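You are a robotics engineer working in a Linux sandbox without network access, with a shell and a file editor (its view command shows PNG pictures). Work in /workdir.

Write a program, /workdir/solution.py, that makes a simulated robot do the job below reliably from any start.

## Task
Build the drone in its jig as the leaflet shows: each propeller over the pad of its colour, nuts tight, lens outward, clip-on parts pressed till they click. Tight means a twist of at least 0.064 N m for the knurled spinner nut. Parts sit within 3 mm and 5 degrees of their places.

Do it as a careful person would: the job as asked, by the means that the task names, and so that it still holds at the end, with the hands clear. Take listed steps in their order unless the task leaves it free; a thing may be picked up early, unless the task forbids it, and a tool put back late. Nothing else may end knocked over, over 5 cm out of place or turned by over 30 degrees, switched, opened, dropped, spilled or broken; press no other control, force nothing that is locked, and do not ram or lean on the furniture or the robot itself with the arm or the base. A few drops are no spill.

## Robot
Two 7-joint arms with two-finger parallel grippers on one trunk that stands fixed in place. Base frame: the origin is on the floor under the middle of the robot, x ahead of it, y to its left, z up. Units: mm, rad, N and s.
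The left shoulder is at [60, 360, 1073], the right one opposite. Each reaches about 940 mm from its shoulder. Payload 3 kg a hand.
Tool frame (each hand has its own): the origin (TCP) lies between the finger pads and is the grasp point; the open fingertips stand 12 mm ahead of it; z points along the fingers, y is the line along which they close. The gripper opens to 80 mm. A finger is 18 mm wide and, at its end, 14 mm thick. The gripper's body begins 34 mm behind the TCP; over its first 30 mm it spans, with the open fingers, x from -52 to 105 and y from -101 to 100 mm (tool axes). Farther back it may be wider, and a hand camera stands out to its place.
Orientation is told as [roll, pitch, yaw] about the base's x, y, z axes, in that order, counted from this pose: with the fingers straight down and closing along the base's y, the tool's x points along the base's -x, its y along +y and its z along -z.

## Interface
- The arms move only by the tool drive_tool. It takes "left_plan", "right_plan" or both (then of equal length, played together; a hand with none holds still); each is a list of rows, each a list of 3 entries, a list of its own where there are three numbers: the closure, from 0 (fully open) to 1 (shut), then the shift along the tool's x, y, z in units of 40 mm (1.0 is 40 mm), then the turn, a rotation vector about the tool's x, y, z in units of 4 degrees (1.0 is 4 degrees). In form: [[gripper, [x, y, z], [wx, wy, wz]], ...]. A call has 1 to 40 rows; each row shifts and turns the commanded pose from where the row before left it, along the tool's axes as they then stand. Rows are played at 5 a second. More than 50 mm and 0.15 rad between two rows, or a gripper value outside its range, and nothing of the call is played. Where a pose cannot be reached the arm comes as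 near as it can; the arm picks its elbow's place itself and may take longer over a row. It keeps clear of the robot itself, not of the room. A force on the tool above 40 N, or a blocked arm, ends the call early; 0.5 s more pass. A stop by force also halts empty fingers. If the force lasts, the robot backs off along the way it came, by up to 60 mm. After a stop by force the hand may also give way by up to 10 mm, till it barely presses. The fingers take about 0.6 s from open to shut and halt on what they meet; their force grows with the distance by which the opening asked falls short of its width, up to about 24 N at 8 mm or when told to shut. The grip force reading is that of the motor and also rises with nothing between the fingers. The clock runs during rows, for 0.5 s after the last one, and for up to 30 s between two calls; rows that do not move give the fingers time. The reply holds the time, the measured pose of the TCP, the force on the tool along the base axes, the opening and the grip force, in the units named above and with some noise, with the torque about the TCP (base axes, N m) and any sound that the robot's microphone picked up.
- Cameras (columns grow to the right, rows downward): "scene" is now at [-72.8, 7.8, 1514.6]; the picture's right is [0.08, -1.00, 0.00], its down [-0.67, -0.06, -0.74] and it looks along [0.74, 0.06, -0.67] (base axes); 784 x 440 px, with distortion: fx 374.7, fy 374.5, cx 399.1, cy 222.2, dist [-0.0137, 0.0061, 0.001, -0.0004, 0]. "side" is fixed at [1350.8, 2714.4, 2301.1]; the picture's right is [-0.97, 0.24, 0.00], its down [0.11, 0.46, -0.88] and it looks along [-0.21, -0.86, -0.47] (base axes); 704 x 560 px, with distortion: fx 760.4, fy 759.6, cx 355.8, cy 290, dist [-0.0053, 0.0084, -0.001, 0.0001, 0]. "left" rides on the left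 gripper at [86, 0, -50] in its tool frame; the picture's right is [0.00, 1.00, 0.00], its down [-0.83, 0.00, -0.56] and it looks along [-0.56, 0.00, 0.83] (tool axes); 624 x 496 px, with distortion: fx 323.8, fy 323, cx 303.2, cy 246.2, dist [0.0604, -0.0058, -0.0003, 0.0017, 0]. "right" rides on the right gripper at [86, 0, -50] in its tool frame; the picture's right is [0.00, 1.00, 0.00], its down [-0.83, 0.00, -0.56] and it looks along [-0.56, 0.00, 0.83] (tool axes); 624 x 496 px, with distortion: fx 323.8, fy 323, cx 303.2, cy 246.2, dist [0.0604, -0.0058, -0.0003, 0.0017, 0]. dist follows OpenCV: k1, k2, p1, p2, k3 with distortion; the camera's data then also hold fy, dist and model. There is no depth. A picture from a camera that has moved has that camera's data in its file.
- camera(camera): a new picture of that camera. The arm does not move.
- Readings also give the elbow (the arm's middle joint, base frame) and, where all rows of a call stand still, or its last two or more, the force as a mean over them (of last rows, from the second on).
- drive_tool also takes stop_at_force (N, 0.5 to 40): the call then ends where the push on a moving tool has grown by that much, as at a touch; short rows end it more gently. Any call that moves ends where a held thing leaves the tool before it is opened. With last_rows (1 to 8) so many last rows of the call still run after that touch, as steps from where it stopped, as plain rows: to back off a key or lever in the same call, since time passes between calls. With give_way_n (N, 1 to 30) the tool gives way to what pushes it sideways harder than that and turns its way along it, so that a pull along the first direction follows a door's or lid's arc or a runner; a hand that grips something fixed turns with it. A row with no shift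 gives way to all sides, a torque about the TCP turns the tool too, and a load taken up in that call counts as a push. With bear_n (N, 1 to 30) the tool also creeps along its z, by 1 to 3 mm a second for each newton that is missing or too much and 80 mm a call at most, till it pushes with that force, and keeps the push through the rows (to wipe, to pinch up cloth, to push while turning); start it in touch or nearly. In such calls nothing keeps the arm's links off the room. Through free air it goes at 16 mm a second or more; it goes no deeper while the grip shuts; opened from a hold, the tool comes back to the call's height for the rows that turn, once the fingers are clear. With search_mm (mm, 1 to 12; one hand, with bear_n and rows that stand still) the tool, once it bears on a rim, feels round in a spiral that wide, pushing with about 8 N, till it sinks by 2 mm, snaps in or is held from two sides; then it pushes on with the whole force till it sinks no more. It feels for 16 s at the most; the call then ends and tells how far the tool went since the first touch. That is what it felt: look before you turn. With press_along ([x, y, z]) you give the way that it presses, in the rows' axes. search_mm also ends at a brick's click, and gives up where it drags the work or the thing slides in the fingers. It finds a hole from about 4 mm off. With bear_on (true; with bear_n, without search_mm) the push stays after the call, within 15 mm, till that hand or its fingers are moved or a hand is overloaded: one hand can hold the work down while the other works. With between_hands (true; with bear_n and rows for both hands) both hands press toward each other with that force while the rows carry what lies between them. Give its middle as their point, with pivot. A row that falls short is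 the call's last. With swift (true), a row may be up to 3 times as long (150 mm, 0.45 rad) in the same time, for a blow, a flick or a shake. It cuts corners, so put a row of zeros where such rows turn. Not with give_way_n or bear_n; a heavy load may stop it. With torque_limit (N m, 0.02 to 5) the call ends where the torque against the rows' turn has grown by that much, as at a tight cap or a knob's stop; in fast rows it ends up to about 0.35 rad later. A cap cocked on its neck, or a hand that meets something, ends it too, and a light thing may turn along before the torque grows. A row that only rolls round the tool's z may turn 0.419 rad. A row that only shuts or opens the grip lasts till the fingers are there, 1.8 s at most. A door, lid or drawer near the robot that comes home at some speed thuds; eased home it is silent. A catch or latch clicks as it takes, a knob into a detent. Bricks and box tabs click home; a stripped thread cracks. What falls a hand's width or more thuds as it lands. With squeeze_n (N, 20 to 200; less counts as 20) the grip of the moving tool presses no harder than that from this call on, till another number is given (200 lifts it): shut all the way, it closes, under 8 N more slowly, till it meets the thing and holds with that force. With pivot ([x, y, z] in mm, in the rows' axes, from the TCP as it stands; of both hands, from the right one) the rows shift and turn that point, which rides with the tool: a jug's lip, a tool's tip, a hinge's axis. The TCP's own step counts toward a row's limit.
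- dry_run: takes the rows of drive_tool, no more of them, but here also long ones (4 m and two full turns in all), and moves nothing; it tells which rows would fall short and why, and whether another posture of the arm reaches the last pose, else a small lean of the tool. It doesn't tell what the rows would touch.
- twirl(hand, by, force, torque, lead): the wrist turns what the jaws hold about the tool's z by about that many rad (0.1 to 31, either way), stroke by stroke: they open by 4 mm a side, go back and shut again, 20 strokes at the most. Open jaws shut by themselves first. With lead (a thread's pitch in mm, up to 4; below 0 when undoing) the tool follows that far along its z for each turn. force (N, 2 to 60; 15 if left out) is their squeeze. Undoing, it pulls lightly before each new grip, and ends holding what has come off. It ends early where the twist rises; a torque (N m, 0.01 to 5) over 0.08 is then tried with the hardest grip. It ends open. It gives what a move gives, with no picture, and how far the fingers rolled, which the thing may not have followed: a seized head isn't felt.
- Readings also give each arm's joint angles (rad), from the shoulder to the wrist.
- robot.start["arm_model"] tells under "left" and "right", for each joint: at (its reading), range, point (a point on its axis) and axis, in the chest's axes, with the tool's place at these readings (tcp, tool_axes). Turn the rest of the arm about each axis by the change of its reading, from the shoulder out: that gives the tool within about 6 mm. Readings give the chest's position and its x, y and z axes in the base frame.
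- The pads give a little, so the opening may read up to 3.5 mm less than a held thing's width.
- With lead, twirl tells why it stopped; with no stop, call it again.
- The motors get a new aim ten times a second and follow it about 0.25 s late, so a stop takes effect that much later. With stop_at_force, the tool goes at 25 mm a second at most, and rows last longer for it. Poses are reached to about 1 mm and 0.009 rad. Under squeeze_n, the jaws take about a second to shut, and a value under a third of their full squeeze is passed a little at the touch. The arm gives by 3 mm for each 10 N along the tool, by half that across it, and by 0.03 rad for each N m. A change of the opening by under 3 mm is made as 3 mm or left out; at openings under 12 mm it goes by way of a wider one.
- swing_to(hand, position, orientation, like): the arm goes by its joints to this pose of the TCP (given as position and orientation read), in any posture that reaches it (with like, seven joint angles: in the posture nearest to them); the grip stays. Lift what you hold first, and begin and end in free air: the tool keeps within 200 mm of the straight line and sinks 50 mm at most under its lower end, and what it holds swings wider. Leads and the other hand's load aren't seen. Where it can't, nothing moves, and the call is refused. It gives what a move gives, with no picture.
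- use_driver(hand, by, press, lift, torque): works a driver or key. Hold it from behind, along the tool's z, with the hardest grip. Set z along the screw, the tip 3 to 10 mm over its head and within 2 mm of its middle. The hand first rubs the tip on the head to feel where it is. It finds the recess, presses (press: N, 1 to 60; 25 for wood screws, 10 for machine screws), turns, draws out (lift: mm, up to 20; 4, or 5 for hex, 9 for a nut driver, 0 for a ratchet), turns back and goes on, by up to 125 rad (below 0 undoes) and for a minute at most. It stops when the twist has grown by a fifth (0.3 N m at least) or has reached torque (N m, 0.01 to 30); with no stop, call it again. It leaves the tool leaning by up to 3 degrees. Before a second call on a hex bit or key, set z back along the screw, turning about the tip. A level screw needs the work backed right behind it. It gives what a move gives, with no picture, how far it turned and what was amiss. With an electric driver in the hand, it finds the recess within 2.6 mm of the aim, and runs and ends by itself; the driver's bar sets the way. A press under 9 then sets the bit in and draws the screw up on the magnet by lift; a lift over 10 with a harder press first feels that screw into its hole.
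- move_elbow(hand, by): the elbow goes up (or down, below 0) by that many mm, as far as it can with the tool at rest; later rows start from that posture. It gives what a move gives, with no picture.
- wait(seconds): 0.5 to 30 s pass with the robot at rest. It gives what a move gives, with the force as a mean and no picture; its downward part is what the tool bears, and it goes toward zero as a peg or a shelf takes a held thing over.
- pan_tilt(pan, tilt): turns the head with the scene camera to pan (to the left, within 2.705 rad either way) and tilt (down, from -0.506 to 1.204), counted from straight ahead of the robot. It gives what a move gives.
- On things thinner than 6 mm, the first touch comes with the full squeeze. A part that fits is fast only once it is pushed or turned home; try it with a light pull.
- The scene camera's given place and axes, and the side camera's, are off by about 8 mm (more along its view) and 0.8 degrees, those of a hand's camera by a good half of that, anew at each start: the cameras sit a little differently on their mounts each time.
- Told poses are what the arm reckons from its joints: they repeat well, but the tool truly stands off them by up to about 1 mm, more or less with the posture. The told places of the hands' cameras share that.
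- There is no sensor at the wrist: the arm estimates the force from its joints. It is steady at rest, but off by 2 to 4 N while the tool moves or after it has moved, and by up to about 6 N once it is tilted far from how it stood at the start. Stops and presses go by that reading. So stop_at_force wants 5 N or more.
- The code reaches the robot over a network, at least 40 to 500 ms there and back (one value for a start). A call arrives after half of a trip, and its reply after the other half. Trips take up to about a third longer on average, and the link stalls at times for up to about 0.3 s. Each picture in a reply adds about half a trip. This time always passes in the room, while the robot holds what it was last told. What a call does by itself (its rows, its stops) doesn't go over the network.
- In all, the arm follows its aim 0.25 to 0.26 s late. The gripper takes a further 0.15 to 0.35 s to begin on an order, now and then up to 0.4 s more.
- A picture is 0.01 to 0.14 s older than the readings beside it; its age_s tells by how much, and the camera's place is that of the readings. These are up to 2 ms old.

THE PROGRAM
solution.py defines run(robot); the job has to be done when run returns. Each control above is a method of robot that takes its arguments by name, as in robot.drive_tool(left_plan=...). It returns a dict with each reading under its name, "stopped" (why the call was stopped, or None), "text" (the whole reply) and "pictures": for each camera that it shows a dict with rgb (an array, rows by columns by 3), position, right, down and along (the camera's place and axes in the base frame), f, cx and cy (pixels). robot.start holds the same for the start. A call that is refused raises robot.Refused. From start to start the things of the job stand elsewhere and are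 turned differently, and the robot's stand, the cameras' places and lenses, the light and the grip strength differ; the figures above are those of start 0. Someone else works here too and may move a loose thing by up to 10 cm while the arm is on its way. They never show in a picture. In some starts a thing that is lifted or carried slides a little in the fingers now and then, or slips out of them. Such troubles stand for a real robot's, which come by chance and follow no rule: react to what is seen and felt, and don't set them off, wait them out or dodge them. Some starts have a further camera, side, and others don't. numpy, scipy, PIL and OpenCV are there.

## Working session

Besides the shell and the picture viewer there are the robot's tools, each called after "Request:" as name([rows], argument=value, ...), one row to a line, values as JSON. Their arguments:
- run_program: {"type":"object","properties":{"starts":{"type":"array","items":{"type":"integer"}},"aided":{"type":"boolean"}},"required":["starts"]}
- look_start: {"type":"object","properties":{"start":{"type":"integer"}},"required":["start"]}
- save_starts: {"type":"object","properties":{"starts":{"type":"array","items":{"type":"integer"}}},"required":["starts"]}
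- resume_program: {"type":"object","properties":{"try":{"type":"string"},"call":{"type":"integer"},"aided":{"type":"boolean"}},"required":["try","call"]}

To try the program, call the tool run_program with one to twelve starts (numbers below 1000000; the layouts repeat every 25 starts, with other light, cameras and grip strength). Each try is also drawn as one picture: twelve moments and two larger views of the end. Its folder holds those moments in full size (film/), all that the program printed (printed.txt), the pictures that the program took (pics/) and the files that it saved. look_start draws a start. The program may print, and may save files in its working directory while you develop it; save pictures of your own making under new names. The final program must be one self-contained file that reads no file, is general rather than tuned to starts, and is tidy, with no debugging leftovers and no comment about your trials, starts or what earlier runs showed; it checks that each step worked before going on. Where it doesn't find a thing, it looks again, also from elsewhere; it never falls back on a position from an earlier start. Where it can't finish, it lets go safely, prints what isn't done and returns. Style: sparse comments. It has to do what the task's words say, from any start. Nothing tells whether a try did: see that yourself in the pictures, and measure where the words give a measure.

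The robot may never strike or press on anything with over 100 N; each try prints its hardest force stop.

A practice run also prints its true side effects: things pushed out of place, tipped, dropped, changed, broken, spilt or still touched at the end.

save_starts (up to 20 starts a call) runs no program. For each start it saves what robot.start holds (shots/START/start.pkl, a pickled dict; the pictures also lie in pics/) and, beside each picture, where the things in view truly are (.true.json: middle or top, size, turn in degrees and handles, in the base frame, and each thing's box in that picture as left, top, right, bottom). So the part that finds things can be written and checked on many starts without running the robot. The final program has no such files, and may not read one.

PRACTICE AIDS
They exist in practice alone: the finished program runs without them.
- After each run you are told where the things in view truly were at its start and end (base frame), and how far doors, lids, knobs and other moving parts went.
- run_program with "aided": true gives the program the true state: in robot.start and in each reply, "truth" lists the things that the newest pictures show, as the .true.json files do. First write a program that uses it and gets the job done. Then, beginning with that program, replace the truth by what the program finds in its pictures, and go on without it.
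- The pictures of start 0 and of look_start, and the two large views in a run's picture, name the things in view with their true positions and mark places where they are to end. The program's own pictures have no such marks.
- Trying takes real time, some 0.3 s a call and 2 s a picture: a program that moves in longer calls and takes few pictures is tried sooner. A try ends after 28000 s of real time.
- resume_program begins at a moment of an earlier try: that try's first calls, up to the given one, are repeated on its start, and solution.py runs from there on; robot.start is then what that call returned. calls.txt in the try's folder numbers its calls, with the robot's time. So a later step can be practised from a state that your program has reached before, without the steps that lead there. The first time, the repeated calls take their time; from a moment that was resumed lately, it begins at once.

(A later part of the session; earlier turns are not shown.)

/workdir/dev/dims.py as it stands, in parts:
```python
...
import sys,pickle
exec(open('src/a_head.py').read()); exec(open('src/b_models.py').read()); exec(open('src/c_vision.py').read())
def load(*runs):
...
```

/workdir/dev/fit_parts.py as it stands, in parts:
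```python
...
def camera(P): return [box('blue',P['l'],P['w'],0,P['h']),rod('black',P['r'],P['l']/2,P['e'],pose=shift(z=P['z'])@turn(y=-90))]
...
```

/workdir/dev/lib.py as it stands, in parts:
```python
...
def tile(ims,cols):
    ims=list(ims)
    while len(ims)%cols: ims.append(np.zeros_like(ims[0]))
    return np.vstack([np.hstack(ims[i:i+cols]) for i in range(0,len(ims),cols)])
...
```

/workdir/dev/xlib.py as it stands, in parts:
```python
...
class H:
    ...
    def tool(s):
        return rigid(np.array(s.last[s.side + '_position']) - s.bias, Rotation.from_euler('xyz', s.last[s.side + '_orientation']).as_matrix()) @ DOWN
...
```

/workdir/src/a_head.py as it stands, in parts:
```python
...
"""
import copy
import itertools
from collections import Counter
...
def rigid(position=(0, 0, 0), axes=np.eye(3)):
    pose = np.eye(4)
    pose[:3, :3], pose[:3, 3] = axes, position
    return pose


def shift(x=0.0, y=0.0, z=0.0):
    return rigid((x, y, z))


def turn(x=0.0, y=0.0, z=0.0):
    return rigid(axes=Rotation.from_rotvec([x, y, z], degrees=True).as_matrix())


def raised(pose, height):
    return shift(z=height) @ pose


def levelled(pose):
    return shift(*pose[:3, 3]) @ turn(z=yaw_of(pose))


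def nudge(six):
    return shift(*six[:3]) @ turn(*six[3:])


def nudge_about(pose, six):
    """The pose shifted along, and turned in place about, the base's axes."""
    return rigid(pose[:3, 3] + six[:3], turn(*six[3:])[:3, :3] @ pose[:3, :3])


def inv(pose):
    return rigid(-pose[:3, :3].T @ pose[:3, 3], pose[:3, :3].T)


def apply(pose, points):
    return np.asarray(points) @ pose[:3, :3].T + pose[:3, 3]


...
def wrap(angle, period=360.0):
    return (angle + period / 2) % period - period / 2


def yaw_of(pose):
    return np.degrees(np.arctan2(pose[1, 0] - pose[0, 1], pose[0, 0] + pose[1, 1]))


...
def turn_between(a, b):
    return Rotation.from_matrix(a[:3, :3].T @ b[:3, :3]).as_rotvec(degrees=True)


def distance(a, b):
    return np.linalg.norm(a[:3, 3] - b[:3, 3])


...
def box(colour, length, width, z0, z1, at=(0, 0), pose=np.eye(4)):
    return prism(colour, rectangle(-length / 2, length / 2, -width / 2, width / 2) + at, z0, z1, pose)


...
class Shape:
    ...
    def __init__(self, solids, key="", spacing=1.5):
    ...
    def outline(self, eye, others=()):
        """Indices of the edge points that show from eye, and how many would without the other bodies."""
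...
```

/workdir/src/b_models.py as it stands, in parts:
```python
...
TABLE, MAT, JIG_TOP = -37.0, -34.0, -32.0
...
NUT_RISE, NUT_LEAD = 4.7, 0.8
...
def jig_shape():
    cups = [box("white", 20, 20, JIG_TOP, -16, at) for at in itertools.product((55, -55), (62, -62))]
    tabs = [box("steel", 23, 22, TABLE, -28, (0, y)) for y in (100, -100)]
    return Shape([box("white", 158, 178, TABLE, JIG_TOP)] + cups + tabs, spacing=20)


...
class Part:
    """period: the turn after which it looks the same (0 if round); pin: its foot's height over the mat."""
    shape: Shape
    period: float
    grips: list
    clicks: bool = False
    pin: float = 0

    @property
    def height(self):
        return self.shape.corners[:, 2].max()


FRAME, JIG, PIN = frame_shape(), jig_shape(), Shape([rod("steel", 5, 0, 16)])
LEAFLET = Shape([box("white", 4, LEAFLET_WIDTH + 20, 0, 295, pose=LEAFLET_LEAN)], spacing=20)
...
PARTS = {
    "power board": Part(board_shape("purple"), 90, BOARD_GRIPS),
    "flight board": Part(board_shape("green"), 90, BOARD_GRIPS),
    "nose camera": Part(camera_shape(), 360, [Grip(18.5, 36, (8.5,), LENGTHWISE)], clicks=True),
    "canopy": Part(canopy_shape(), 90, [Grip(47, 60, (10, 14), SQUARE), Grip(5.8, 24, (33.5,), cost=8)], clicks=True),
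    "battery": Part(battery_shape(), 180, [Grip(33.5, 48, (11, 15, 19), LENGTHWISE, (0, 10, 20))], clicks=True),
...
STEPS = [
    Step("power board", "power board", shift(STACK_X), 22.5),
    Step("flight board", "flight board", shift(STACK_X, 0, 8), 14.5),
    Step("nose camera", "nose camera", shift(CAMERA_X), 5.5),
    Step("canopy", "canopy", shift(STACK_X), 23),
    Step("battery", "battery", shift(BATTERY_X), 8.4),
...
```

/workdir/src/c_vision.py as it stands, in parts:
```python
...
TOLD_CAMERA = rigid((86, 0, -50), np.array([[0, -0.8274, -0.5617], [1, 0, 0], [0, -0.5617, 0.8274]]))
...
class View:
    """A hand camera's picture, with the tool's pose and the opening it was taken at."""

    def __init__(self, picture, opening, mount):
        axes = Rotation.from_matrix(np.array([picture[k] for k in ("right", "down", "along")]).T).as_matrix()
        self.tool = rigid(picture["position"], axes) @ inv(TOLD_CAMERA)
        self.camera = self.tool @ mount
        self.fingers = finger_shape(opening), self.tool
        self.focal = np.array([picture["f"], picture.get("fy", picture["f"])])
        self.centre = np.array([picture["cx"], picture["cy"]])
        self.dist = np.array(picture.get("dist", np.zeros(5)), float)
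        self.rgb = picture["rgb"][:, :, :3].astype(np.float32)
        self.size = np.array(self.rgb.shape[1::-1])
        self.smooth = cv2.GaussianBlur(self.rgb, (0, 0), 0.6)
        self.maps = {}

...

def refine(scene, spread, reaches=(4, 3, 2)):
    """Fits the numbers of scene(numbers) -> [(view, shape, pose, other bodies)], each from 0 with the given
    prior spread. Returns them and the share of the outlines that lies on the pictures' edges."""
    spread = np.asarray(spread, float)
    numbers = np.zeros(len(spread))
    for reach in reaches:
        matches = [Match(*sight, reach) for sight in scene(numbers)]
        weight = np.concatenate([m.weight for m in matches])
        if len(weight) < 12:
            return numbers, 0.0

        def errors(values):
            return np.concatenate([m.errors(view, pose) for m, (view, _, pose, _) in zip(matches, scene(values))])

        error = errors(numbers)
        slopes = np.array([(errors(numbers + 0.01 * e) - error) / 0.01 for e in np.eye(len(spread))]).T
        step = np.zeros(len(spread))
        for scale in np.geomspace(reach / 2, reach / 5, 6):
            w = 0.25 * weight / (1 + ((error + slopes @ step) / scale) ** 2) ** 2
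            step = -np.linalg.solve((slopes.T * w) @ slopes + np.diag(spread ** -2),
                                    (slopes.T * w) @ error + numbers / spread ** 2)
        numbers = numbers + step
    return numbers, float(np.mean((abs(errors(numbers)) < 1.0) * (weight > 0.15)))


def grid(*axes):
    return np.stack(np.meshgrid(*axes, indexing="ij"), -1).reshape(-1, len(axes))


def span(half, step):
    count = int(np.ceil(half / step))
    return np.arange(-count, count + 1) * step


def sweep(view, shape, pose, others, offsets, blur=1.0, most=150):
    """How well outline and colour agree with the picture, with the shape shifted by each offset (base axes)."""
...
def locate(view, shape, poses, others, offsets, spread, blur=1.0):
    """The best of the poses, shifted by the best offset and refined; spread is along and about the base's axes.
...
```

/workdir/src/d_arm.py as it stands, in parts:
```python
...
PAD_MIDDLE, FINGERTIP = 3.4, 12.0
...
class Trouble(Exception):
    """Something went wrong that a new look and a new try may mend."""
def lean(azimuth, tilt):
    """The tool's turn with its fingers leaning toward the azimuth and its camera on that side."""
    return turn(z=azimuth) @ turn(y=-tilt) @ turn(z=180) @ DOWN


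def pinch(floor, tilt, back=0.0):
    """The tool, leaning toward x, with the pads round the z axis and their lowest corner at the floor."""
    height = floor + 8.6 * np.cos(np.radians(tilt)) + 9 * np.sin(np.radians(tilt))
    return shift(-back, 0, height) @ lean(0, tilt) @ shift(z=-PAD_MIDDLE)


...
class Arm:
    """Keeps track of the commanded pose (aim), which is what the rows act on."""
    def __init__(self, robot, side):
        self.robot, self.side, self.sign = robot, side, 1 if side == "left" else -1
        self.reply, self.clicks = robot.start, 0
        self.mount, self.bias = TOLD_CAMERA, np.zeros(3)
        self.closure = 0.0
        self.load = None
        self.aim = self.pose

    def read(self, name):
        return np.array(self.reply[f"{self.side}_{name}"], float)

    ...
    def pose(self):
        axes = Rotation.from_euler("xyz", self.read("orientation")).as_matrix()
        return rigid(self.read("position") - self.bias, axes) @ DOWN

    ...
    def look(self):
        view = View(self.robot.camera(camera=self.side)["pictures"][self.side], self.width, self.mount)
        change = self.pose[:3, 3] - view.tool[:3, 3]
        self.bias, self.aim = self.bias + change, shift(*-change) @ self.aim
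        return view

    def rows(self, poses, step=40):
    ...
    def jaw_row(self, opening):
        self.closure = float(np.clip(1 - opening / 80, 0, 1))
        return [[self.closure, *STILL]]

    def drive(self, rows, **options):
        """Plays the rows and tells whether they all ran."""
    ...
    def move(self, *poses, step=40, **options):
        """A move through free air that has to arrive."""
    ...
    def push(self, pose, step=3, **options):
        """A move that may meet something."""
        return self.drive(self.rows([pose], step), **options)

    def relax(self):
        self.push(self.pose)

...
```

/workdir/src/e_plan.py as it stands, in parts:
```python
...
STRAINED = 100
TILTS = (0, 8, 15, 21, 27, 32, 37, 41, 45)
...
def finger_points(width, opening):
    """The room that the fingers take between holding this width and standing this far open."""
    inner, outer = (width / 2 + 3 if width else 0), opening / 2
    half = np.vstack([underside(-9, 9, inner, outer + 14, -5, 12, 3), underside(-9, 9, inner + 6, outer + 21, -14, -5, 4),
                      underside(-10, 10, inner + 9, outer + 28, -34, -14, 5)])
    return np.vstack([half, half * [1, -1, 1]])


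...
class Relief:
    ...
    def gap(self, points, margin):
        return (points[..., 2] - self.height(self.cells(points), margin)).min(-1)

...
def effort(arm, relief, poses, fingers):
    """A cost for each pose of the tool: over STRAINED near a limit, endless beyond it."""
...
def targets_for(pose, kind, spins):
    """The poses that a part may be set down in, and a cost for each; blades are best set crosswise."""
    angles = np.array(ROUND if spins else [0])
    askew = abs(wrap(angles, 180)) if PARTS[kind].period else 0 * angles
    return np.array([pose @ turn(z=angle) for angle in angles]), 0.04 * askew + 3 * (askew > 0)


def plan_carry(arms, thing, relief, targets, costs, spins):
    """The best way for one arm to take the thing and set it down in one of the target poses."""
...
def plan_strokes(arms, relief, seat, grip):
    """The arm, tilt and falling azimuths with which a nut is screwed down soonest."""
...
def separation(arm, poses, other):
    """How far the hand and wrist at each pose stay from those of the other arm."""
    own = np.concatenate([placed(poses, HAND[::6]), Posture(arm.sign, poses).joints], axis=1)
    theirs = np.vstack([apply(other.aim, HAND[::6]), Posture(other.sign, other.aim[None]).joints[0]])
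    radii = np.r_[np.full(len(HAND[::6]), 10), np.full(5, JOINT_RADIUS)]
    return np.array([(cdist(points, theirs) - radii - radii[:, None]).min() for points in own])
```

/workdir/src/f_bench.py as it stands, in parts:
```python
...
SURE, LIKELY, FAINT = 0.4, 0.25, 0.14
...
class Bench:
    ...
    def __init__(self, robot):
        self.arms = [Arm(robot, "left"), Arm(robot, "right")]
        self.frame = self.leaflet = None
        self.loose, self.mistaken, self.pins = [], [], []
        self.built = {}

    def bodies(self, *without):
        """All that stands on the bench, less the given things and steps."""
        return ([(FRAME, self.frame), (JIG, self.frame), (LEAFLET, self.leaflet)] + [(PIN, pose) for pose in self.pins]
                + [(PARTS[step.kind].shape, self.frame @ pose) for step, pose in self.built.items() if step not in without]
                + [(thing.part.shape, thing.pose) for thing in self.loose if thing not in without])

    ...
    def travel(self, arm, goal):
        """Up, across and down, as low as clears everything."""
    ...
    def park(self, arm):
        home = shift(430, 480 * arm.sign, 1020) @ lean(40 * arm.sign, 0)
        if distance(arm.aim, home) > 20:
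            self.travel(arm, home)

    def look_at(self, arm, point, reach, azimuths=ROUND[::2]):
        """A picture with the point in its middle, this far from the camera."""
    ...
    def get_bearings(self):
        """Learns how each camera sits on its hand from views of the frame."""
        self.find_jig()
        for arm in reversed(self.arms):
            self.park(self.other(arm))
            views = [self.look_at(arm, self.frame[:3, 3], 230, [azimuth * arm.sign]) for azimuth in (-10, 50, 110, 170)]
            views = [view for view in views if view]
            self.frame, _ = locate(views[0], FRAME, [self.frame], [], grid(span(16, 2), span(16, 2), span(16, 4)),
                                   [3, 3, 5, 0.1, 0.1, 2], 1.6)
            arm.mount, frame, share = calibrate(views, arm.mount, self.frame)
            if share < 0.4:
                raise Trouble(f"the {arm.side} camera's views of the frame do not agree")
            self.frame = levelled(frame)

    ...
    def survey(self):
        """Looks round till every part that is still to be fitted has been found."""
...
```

View /workdir/v/a.png

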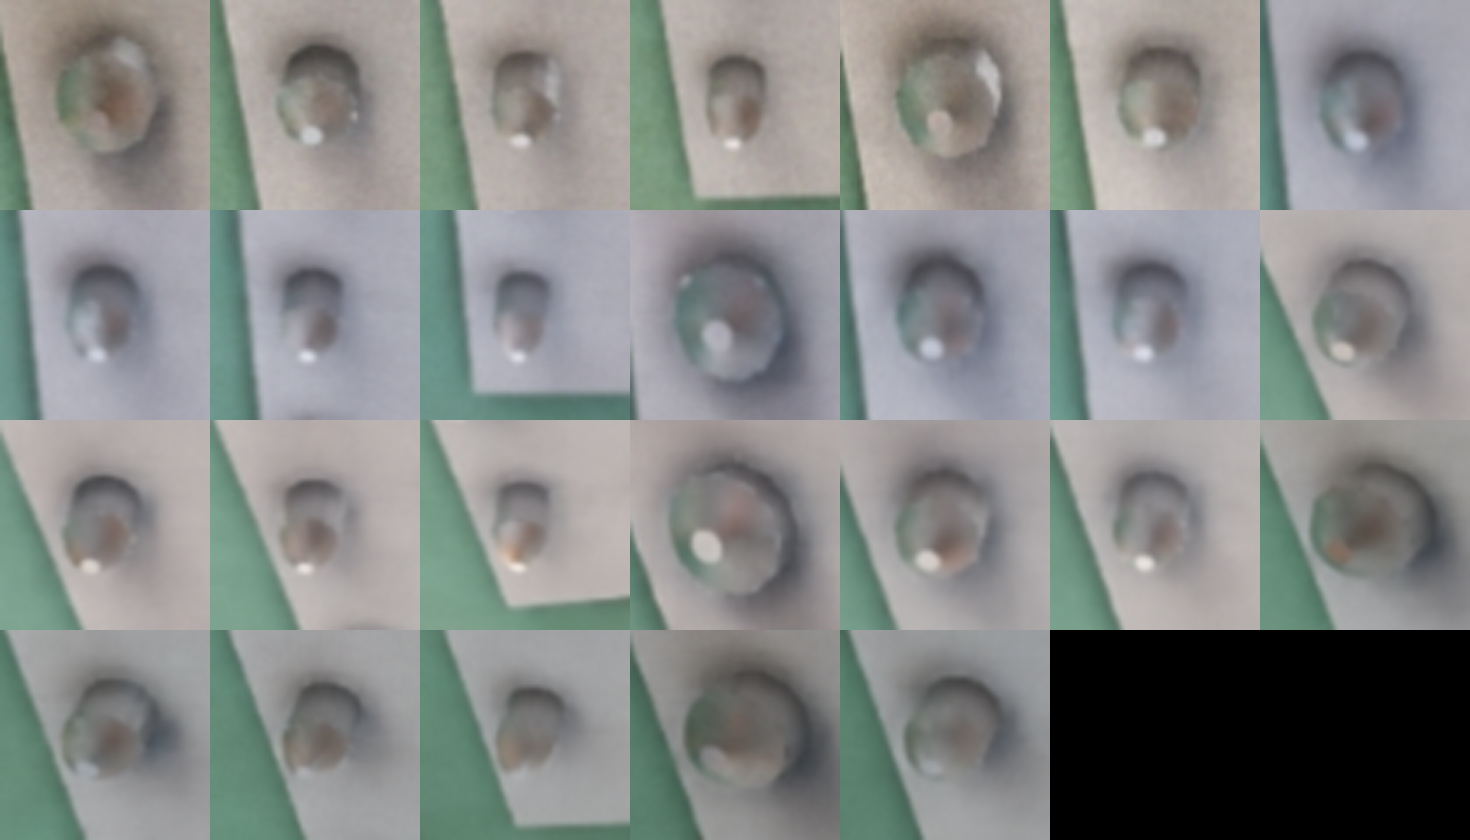

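```bash
cd /workdir && python3 - <<'EOF'
import re
def sub(f,a,b,n=1):
    s=open(f).read(); assert s.count(a)>=1,(f,a); open(f,'w').write(s.replace(a,b) if n==0 else s.replace(a,b,n))
sub('src/c_vision.py','''    def __init__(self, picture, opening, mount):
        axes = Rotation.from_matrix(np.array([picture[k] for k in ("right", "down", "along")]).T).as_matrix()
        self.tool = rigid(picture["position"], axes) @ inv(TOLD_CAMERA)
        self.camera = self.tool @ mount
''','''    def __init__(self, picture, tool, opening, mount):
        self.tool, self.camera = tool, tool @ mount
''')
sub('src/c_vision.py','''def refine(scene, spread, reaches=(4, 3, 2)):
    """Fits the numbers of scene(numbers) -> [(view, shape, pose, other bodies)], each from 0 with the given
    prior spread. Returns them and the share of the outlines that lies on the pictures' edges."""
    spread = np.asarray(spread, float)
    numbers = np.zeros(len(spread))
''','''def refine(scene, spread, reaches=(4, 3, 2), start=0):
    """Fits the numbers of scene(numbers) -> [(view, shape, pose, other bodies)], each expected at 0 with the given
    spread. Returns them and the share of the outlines that lies on the pictures' edges."""
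    spread = np.asarray(spread, float)
    numbers = np.zeros(len(spread)) + start
''')
sub('src/d_arm.py','''        self.mount, self.bias = TOLD_CAMERA, np.zeros(3)
        self.closure = 0.0
        self.load = None
''','''        self.mount, self.closure, self.load = TOLD_CAMERA, 0.0, None
''')
sub('src/d_arm.py','self.read("position") - self.bias','self.read("position")')
sub('src/d_arm.py','''        view = View(self.robot.camera(camera=self.side)["pictures"][self.side], self.width, self.mount)
        change = self.pose[:3, 3] - view.tool[:3, 3]
        self.bias, self.aim = self.bias + change, shift(*-change) @ self.aim
        return view
''','''        return View(self.robot.camera(camera=self.side)["pictures"][self.side], self.pose, self.width, self.mount)
''')
sub('src/b_models.py','box("steel", 23, 22, TABLE, -28, (0, y)) for y in (100, -100)','box("steel", 34, 34, TABLE, -28, (0, y)) for y in (101, -101)')
sub('src/f_bench.py','''            views = [self.look_at(arm, self.frame[:3, 3], 230, [azimuth * arm.sign]) for azimuth in (-10, 50, 110, 170)]
''','''            views = [self.look_at(arm, self.frame[:3, 3], 230, arm.sign * (middle + span(20, 10))) for middle in (180, 115, 50, -15)]
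''')
sub('src/f_bench.py','''            self.park(self.other(arm))
            views =''','''            self.park(self.other(arm))
            views =''')
s=open('src/f_bench.py').read()
s+='''
    def follow(self, view, thing):
        """Brings a loose thing's pose up to date from a close picture; one that has gone is forgotten."""
        poses = [thing.pose @ turn(z=angle) for angle in (span(8, 4) if thing.part.period else [0])]
        pose, score = locate(view, thing.part.shape, poses, self.bodies(thing), grid(span(7, 1), span(7, 1), [0]),
                             [2, 2, 0.7, 0.1, 0.1, 3])
        if score < FAINT:
            self.loose.remove(thing)
        else:
            thing.pose, thing.score = levelled(pose), score

    def in_plain_sight(self, view, thing):
        return (distance(view.camera, thing.pose) < 220
                and view.outline(thing.part.shape, thing.pose, self.bodies(thing), 12)[2] > 0.85)

    def follow_frame(self, view, *held):
        """Brings the frame's pose up to date from it and its motors."""
        motors = [step for step in self.built if step.kind == "motor"]
        others = self.bodies()[1:] + list(held)
        offsets = grid(span(5, 1), span(5, 1), [0])
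        rough = offsets[sweep(view, FRAME, self.frame, others, offsets).argmax()]

        def scene(numbers):
            frame = nudge_about(self.frame, numbers)
            around = [(FRAME, frame), *held] + [(PARTS[step.kind].shape, frame @ pose) for step, pose in self.built.items()]
            return [(view, FRAME, frame, around[1:])] + [(view, PARTS["motor"].shape, frame @ step.seat, around) for step in motors]

        numbers, share = refine(scene, [2, 2, 0.7, 0.05, 0.05, 0.4], start=[*rough, 0, 0, 0])
        if share < 0.3:
            raise Trouble("the frame does not show where it was")
        self.frame = levelled(nudge_about(self.frame, numbers))

    def follow_load(self, view, load):
        """Fits the held part, which may have slid down or swung about the pads, and returns its pose."""
        shape, others, expected = load.thing.part.shape, self.bodies(), view.tool @ inv(load.hold)
        pads = shift(*apply(view.tool, PAD_MIDDLE * Z)) @ turn(z=np.degrees(np.arctan2(view.tool[1, 0], view.tool[0, 0])))
        spins = "propeller" in load.thing.kind
        spread = np.array([1.5, 0.6, 1.5, 0.5, 2, 8 if spins else 1.5])

        def moved(numbers):
            return pads @ nudge(numbers) @ inv(pads) @ expected

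        offsets, guesses = grid(span(5, 1), span(1, 1), np.arange(-9, 4)), []
        for swing, spin in itertools.product(span(16, 8), span(18, 6) if spins else [0]):
            numbers = np.c_[offsets, np.tile([0, swing, spin], (len(offsets), 1))]
            scores = sweep(view, shape, moved([0, 0, 0, 0, swing, spin]), others, offsets @ pads[:3, :3].T, 1.3, 100)
            scores *= 1 - 0.02 * np.linalg.norm(numbers / spread, axis=1)
            guesses.append((scores.max(), numbers[scores.argmax()]))
        start = max(guesses, key=lambda pair: pair[0])[1]
        numbers, share = refine(lambda numbers: [(view, shape, moved(numbers), others)], np.hypot(spread, start / 2), start=start)
        if share > 0.3:
            load.hold = inv(moved(numbers)) @ view.tool
        return view.tool @ inv(load.hold)

    def gauge(self, view, step):
        """How far a fitted part stands over its seat; one that is not there is struck off."""
        self.follow_frame(view)
        part, expected = PARTS[step.kind], self.built[step]
        seated = self.frame @ step.seat @ turn(z=yaw_of(expected))
        poses = [seated @ turn(z=angle) for angle in (span(90, 4) if step.spins and part.period else [0])]
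        play = 0.15 if step.spins else 0.5
        pose, score = locate(view, part.shape, poses, self.bodies(step), grid([0], [0], np.arange(0, step.entry + 1, 0.5)),
                             [play, play, 3, 0.3, 0.3, 2])
        if score < FAINT:
            del self.built[step]
            raise Trouble(f"the {step.name} is not on its seat")
        self.built[step] = inv(self.frame) @ levelled(pose)
        return (self.built[step] - step.seat)[2, 3]
'''
open('src/f_bench.py','w').write(s)
EOF
cat > src/g_job.py <<'EOF'


# ---------------------------------------------------------------- the job

SPARE_PLACES = [(-160, 0), (-175, -60), (-175, 60), (-215, 0), (-220, -110), (-220, 110)]
ATTEMPTS, MOST_PUSH, MOST_TURNS = 6, 32, 13


class Job(Bench):
    def plan(self, things, targets, costs, spins, *without):
        carries = [plan_carry(self.arms, thing, self.relief(thing, *without), targets, costs, spins) for thing in things]
        return min(carries, key=lambda carry: carry.cost)

    def spare_targets(self, thing):
        """Poses on the bare table in front of the jig, and a cost for each."""
        relief, targets = self.relief(thing), []
        for place, angle in itertools.product(SPARE_PLACES, ROUND[::2]):
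            pose = self.frame @ shift(*place, TABLE) @ turn(z=angle)
            if relief.gap(apply(pose, thing.part.shape.points), 20) > -1:
                targets.append(pose)
        if not targets:
            raise Trouble("there is no room on the table")
        return np.array(targets), 0.05 * np.array([distance(target, targets[0]) for target in targets])

    def plan_step(self, step):
        """The way to carry the step's part to its seat; what hinders that is first moved to the table."""
        for _ in range(3):
            self.survey()
            things = [thing for thing in self.loose if thing.kind == step.kind]
            if not things:
                raise Trouble(f"no {step.kind} is to be seen")
            goal = *targets_for(self.frame @ step.seat, step.kind, step.spins), step.spins
            carry = self.plan(things, *goal)
            if carry.cost < STRAINED:
                break
            neighbours = [other for other in self.loose if other not in things and distance(other.pose, things[0].pose) < 130]
            blocking = [other for other in neighbours if self.plan(things, *goal, other).cost < STRAINED]
            if not blocking and carry.arm:
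                break
            thing = (blocking + things)[0]
            aside = self.plan([thing], *self.spare_targets(thing), not thing.part.period)
            if not aside.arm:
                break
            self.take(aside)
            self.set_aside(aside.arm)
        if not carry.arm:
            raise Trouble(f"the {step.kind} is out of reach")
        return carry

    def take(self, carry):
        arm, thing, planned = carry.arm, carry.thing, carry.thing.pose
        clear = thing.part.height + 27 - carry.grasp[2, 3]
        self.park(self.other(arm))
        arm.grip(carry.grip.opening)
        self.travel(arm, raised(thing.pose @ carry.grasp, clear))
        for _ in range(3):
            view, before = arm.look(), thing.pose
            for other in list(self.loose):
                if other is thing or self.in_plain_sight(view, other):
                    self.follow(view, other)
            if thing not in self.loose or distance(thing.pose, planned) > 12:
                raise Trouble(f"the {thing.kind} is not where it was")
            arm.move(raised(thing.pose @ carry.grasp, clear))
            if distance(thing.pose, before) < 3:
                break
        if not arm.push(thing.pose @ carry.grasp, 8, stop_at_force=14):
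            raise Trouble(f"the fingers met something at the {thing.kind}")
        arm.grip(0)
        if not -4 < arm.width - carry.grip.width < 2.5:
            raise Trouble(f"the fingers shut to {arm.width:.0f} mm on the {thing.kind}")
        self.loose.remove(thing)
        if thing.pose[2, 3] > self.frame[2, 3] + (MAT + TABLE) / 2 and thing.part.period in (0, 180):
            self.pins.append(shift(*thing.pose[:2, 3], self.frame[2, 3] + MAT))
        arm.load = carry
        arm.move(raised(arm.aim, 22), step=12)

    def lower(self, arm, goal):
        """Straight down to the goal in short steps; tells whether nothing held the tool up."""
        drop = arm.aim[2, 3] - goal[2, 3]
        for height in np.linspace(drop, 0, int(drop / 8) + 2)[1:]:
            if not arm.push(raised(goal, height), 4) or arm.lag > 3.5:
                arm.relax()
                return False
        return True

    def let_go(self, arm):
        load, arm.load = arm.load, None
        arm.grip(load.grip.opening)
        arm.move(raised(arm.aim, load.thing.part.height + 27 - load.hold[2, 3]), step=15)

    def set_aside(self, arm):
        load = arm.load
        targets, costs = self.spare_targets(load.thing)
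        fingers = finger_points(load.grip.width, load.grip.opening)
        target = targets[(np.minimum(effort(arm, self.relief(), targets @ load.hold, fingers), 1e3) + costs).argmin()]
        self.travel(arm, raised(target @ load.hold, 16))
        self.follow_load(arm.look(), load)
        arm.move(raised(target @ load.hold, 7), step=10)
        self.lower(arm, raised(target @ load.hold, -1))
        arm.relax()
        self.let_go(arm)
        load.thing.pose = target
        self.loose.append(load.thing)
        self.follow(arm.look(), load.thing)

    def sight_load(self, arm):
        """Looks at the held part and the frame together and returns the part's pose in the frame's axes."""
        view = arm.look()
        if not arm.holds:
            raise Trouble(f"the {arm.load.thing.kind} has slipped out")
        pose = self.follow_load(view, arm.load)
        self.follow_frame(view, (arm.load.thing.part.shape, pose))
        return inv(self.frame) @ pose

    def line_up(self, arm, step):
        """Brings the held part over its seat and returns the pose that it is to take there."""
        load, fingers = arm.load, finger_points(arm.load.grip.width, arm.load.grip.opening)
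        for _ in range(4):
            targets, costs = targets_for(self.frame @ step.seat, step.kind, step.spins)
            costs = costs + effort(arm, self.relief(), targets @ load.hold, fingers)
            costs += 0.05 * abs(wrap([yaw_of(target) - yaw_of(load.target) for target in targets]))
            if np.isinf(costs.min()):
                raise Trouble(f"the {step.kind} sits badly in the fingers")
            load.target = targets[costs.argmin()]
            seat = inv(self.frame) @ load.target
            self.travel(arm, raised(load.target @ load.hold, step.entry + 12))
            pose = self.sight_load(arm)
            if np.linalg.norm((pose - seat)[:2, 3]) < 3 and np.linalg.norm(turn_between(pose, seat)) < 4:
                break
        return seat

    def fit(self, step):
        """Carries the part to its seat, lowers it on its guides and clicks it home if it clips on."""
        carry = self.plan_step(step)
        arm, part = carry.arm, carry.thing.part
        self.take(carry)
        rest, most = (NUT_RISE - 1.5, NUT_RISE + 1.1) if step.kind == "nut" else (1.0 if part.clicks else 0.3, 3.0)
        for miss in [(0, 0), (0, 0), (1.5, 0), (-1.5, 0), (0, 1.5), (0, -1.5)]:
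            seat = self.line_up(arm, step)
            goal, clicks = shift(*miss) @ self.frame @ seat @ carry.hold, arm.clicks
            arm.move(raised(goal, step.entry + 4), step=10)
            self.lower(arm, raised(goal, rest))
            if arm.clicks > clicks or (self.sight_load(arm) - seat)[2, 3] < most:
                break
            arm.move(raised(goal, step.entry + 12), step=12)
        else:
            raise Trouble(f"the {step.name} does not go on")
        if part.clicks:
            self.press(arm, step, clicks)
        self.built[step] = seat
        self.let_go(arm)
        self.gauge(arm.look(), step)

    def press(self, arm, step, clicks):
        """Pushes down harder and harder till there are more clicks than this, giving way to the side."""
        helper = self.hold_down(arm) if step.kind == "antenna" else None
        start, idle = arm.pose[2, 3], arm.read("ft_force")
        for _ in range(16):
            force = arm.read("ft_force") - idle
            if arm.clicks > clicks or force[2] > MOST_PUSH or start - arm.pose[2, 3] > 6:
                break
            if not arm.push(shift(*0.15 * force[:2], -2) @ arm.aim):
                break
        if arm.clicks > clicks:
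            self.clicked.add(step)
        arm.relax()
        if helper:
            helper.move(raised(helper.aim, 25), step=15)
            self.park(helper)

    def touch(self, arms, steps, beside=None):
        """Sets shut fingertips on top of one of these fitted parts and returns the arm that does so."""
        ways = []
        for arm, step in itertools.product(arms, steps):
            top = self.frame @ self.built[step] @ shift(z=PARTS[step.kind].height)
            poses = np.array([top @ lean(azimuth, tilt) @ shift(z=-FINGERTIP - 6 * np.tan(np.radians(tilt)))
                              for azimuth in ROUND for tilt in TILTS])
            costs = effort(arm, self.relief(step), poses, finger_points(0, 0))
            if beside:
                near = costs < STRAINED
                costs[~near] = np.inf
                costs[near] += 600 / np.maximum(separation(arm, poses[near], beside), 1)
            ways.append((costs.min(), arm, poses[costs.argmin()]))
        cost, arm, pose = min(ways, key=lambda way: way[0])
        if cost > STRAINED:
            raise Trouble(f"there is no room to press on the {steps[0].name}")
        if not beside:
            self.park(self.other(arm))
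        arm.grip(0)
        self.travel(arm, raised(pose, 12))
        arm.push(raised(pose, -1.2))
        return arm

    def hold_down(self, arm):
        """The other hand keeps the frame from tipping under a push on its tail."""
        return self.touch([self.other(arm)], [step for step in self.built if step.kind == "nut" and step.seat[0, 3] < 0], arm)

    def press_home(self, step):
        """Fingertips finish what the grip could not."""
        arm = self.touch(self.arms, [step])
        self.press(arm, step, arm.clicks)
        arm.move(raised(arm.aim, 20), step=15)
        arm.grip(50)
        if self.gauge(arm.look(), step) > 0.9 and step not in self.clicked:
            raise Trouble(f"the {step.name} does not click")

    def tighten(self, step):
        """Turns the nut stroke by stroke till the pictures show that a whole further turn sinks it no more."""
        grip = PARTS["nut"].grips[0]
        arm, tilt, azimuths = plan_strokes(self.arms, self.relief(step), self.frame @ step.seat, grip)
        stroke = azimuths[0] - azimuths[-1]

        def at(azimuth, rise):
            return self.frame @ step.seat @ turn(z=azimuth) @ pinch(grip.floors[0] + max(rise, 0), tilt)

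        self.park(self.other(arm))
        arm.grip(grip.opening)
        self.travel(arm, raised(at(azimuths[0], NUT_RISE), 24))
        rise = self.gauge(arm.look(), step)
        arm.move(at(azimuths[0], rise), step=8)
        rise, turned = self.gauge(arm.look(), step), 0
        needed = 360 * (rise / NUT_LEAD + 1)
        while True:
            before = rise
            for _ in range(int(np.ceil(400 / stroke))):
                press = 0.7 * (turned < 360)
                heights = rise - press - NUT_LEAD * (azimuths[0] - azimuths) / 360
                rows = arm.rows([at(azimuths[0], rise)]) + arm.jaw_row(0)
                rows += arm.rows([*map(at, azimuths[1:], heights[1:]), at(azimuths[-1], heights[-1])])
                rise, turned = rise - NUT_LEAD * stroke / 360, turned + stroke
                rows += arm.jaw_row(grip.opening) + arm.rows([at(azimuth, rise) for azimuth in azimuths[-2::-1]])
                if not arm.drive(rows):
                    raise Trouble(f"turning the {step.name} was stopped: {arm.reply['stopped']}")
                arm.aim = arm.pose
            rise = self.gauge(arm.look(), step)
            if turned > needed and rise < 1.2 and before - rise < 0.35:
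                break
            if turned > 360 * MOST_TURNS:
                raise Trouble(f"the {step.name} does not go down")
        arm.move(raised(arm.aim, 30), step=15)

    def do(self, step):
        if step not in self.built:
            self.fit(step)
        if step.kind == "nut":
            self.tighten(step)
        elif PARTS[step.kind].clicks and step not in self.clicked:
            self.press_home(step)
        elif (self.built[step] - step.seat)[2, 3] > 2.5:
            self.press_home(step)

    def recover(self):
        """Frees both hands; a part that is still held is set down on the table."""
        for arm in self.arms:
            arm.aim = arm.pose
            if arm.load and not arm.holds:
                arm.load = None
            if not arm.load and arm.closure == 1:
                arm.grip(arm.width + 12)
            if arm.pose[2, 3] < self.frame[2, 3] + 100:
                arm.move(raised(arm.aim, 45), step=15)
        for arm in self.arms:
            if arm.load:
                self.park(self.other(arm))
                self.set_aside(arm)

    def persist(self, action, *arguments):
        for attempt in range(ATTEMPTS):
            try:
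                if attempt and self.frame is not None:
                    self.recover()
                return action(*arguments)
            except (Trouble, self.robot.Refused) as trouble:
                print(f"{trouble}.")
        raise Trouble("no try helped")


def run(robot):
    job, to_do = Job(robot), list(STEPS)
    try:
        job.persist(job.get_bearings)
        while to_do:
            job.persist(job.do, to_do[0])
            to_do.pop(0)
        print("The drone is built.")
    except Trouble:
        print("Not done:", ", ".join(step.name for step in to_do))
    with contextlib.suppress(Trouble):
        if job.frame is not None:
            job.persist(job.recover)
            for arm in job.arms:
                job.persist(job.park, arm)
EOF
python3 - <<'EOF'
def sub(f,a,b,n=1):
    s=open(f).read(); assert s.count(a)>=1,(f,a); open(f,'w').write(s.replace(a,b,n))
sub('/workdir/src/a_head.py','import copy\n','import contextlib\nimport copy\n')
sub('/workdir/src/f_bench.py','''        self.arms = [Arm(robot, "left"), Arm(robot, "right")]
''','''        self.robot, self.arms = robot, [Arm(robot, "left"), Arm(robot, "right")]
''')
sub('/workdir/src/f_bench.py','self.built = {}','self.built, self.clicked = {}, set()')
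sub('/workdir/src/d_arm.py','''    @property
    def lag(self):''','''    @property
    def holds(self):
        return self.load is not None and self.width > max(self.load.grip.width - 6, 2)

    @property
    def lag(self):''')
sub('/workdir/src/a_head.py','''    return (angle + period / 2) % period - period / 2''','''    return np.add(angle, period / 2) % period - period / 2''')
EOF
cat src/*.py > /tmp/s.py && python3 -m py_compile /tmp/s.py && echo ok
```

```text
ok
```

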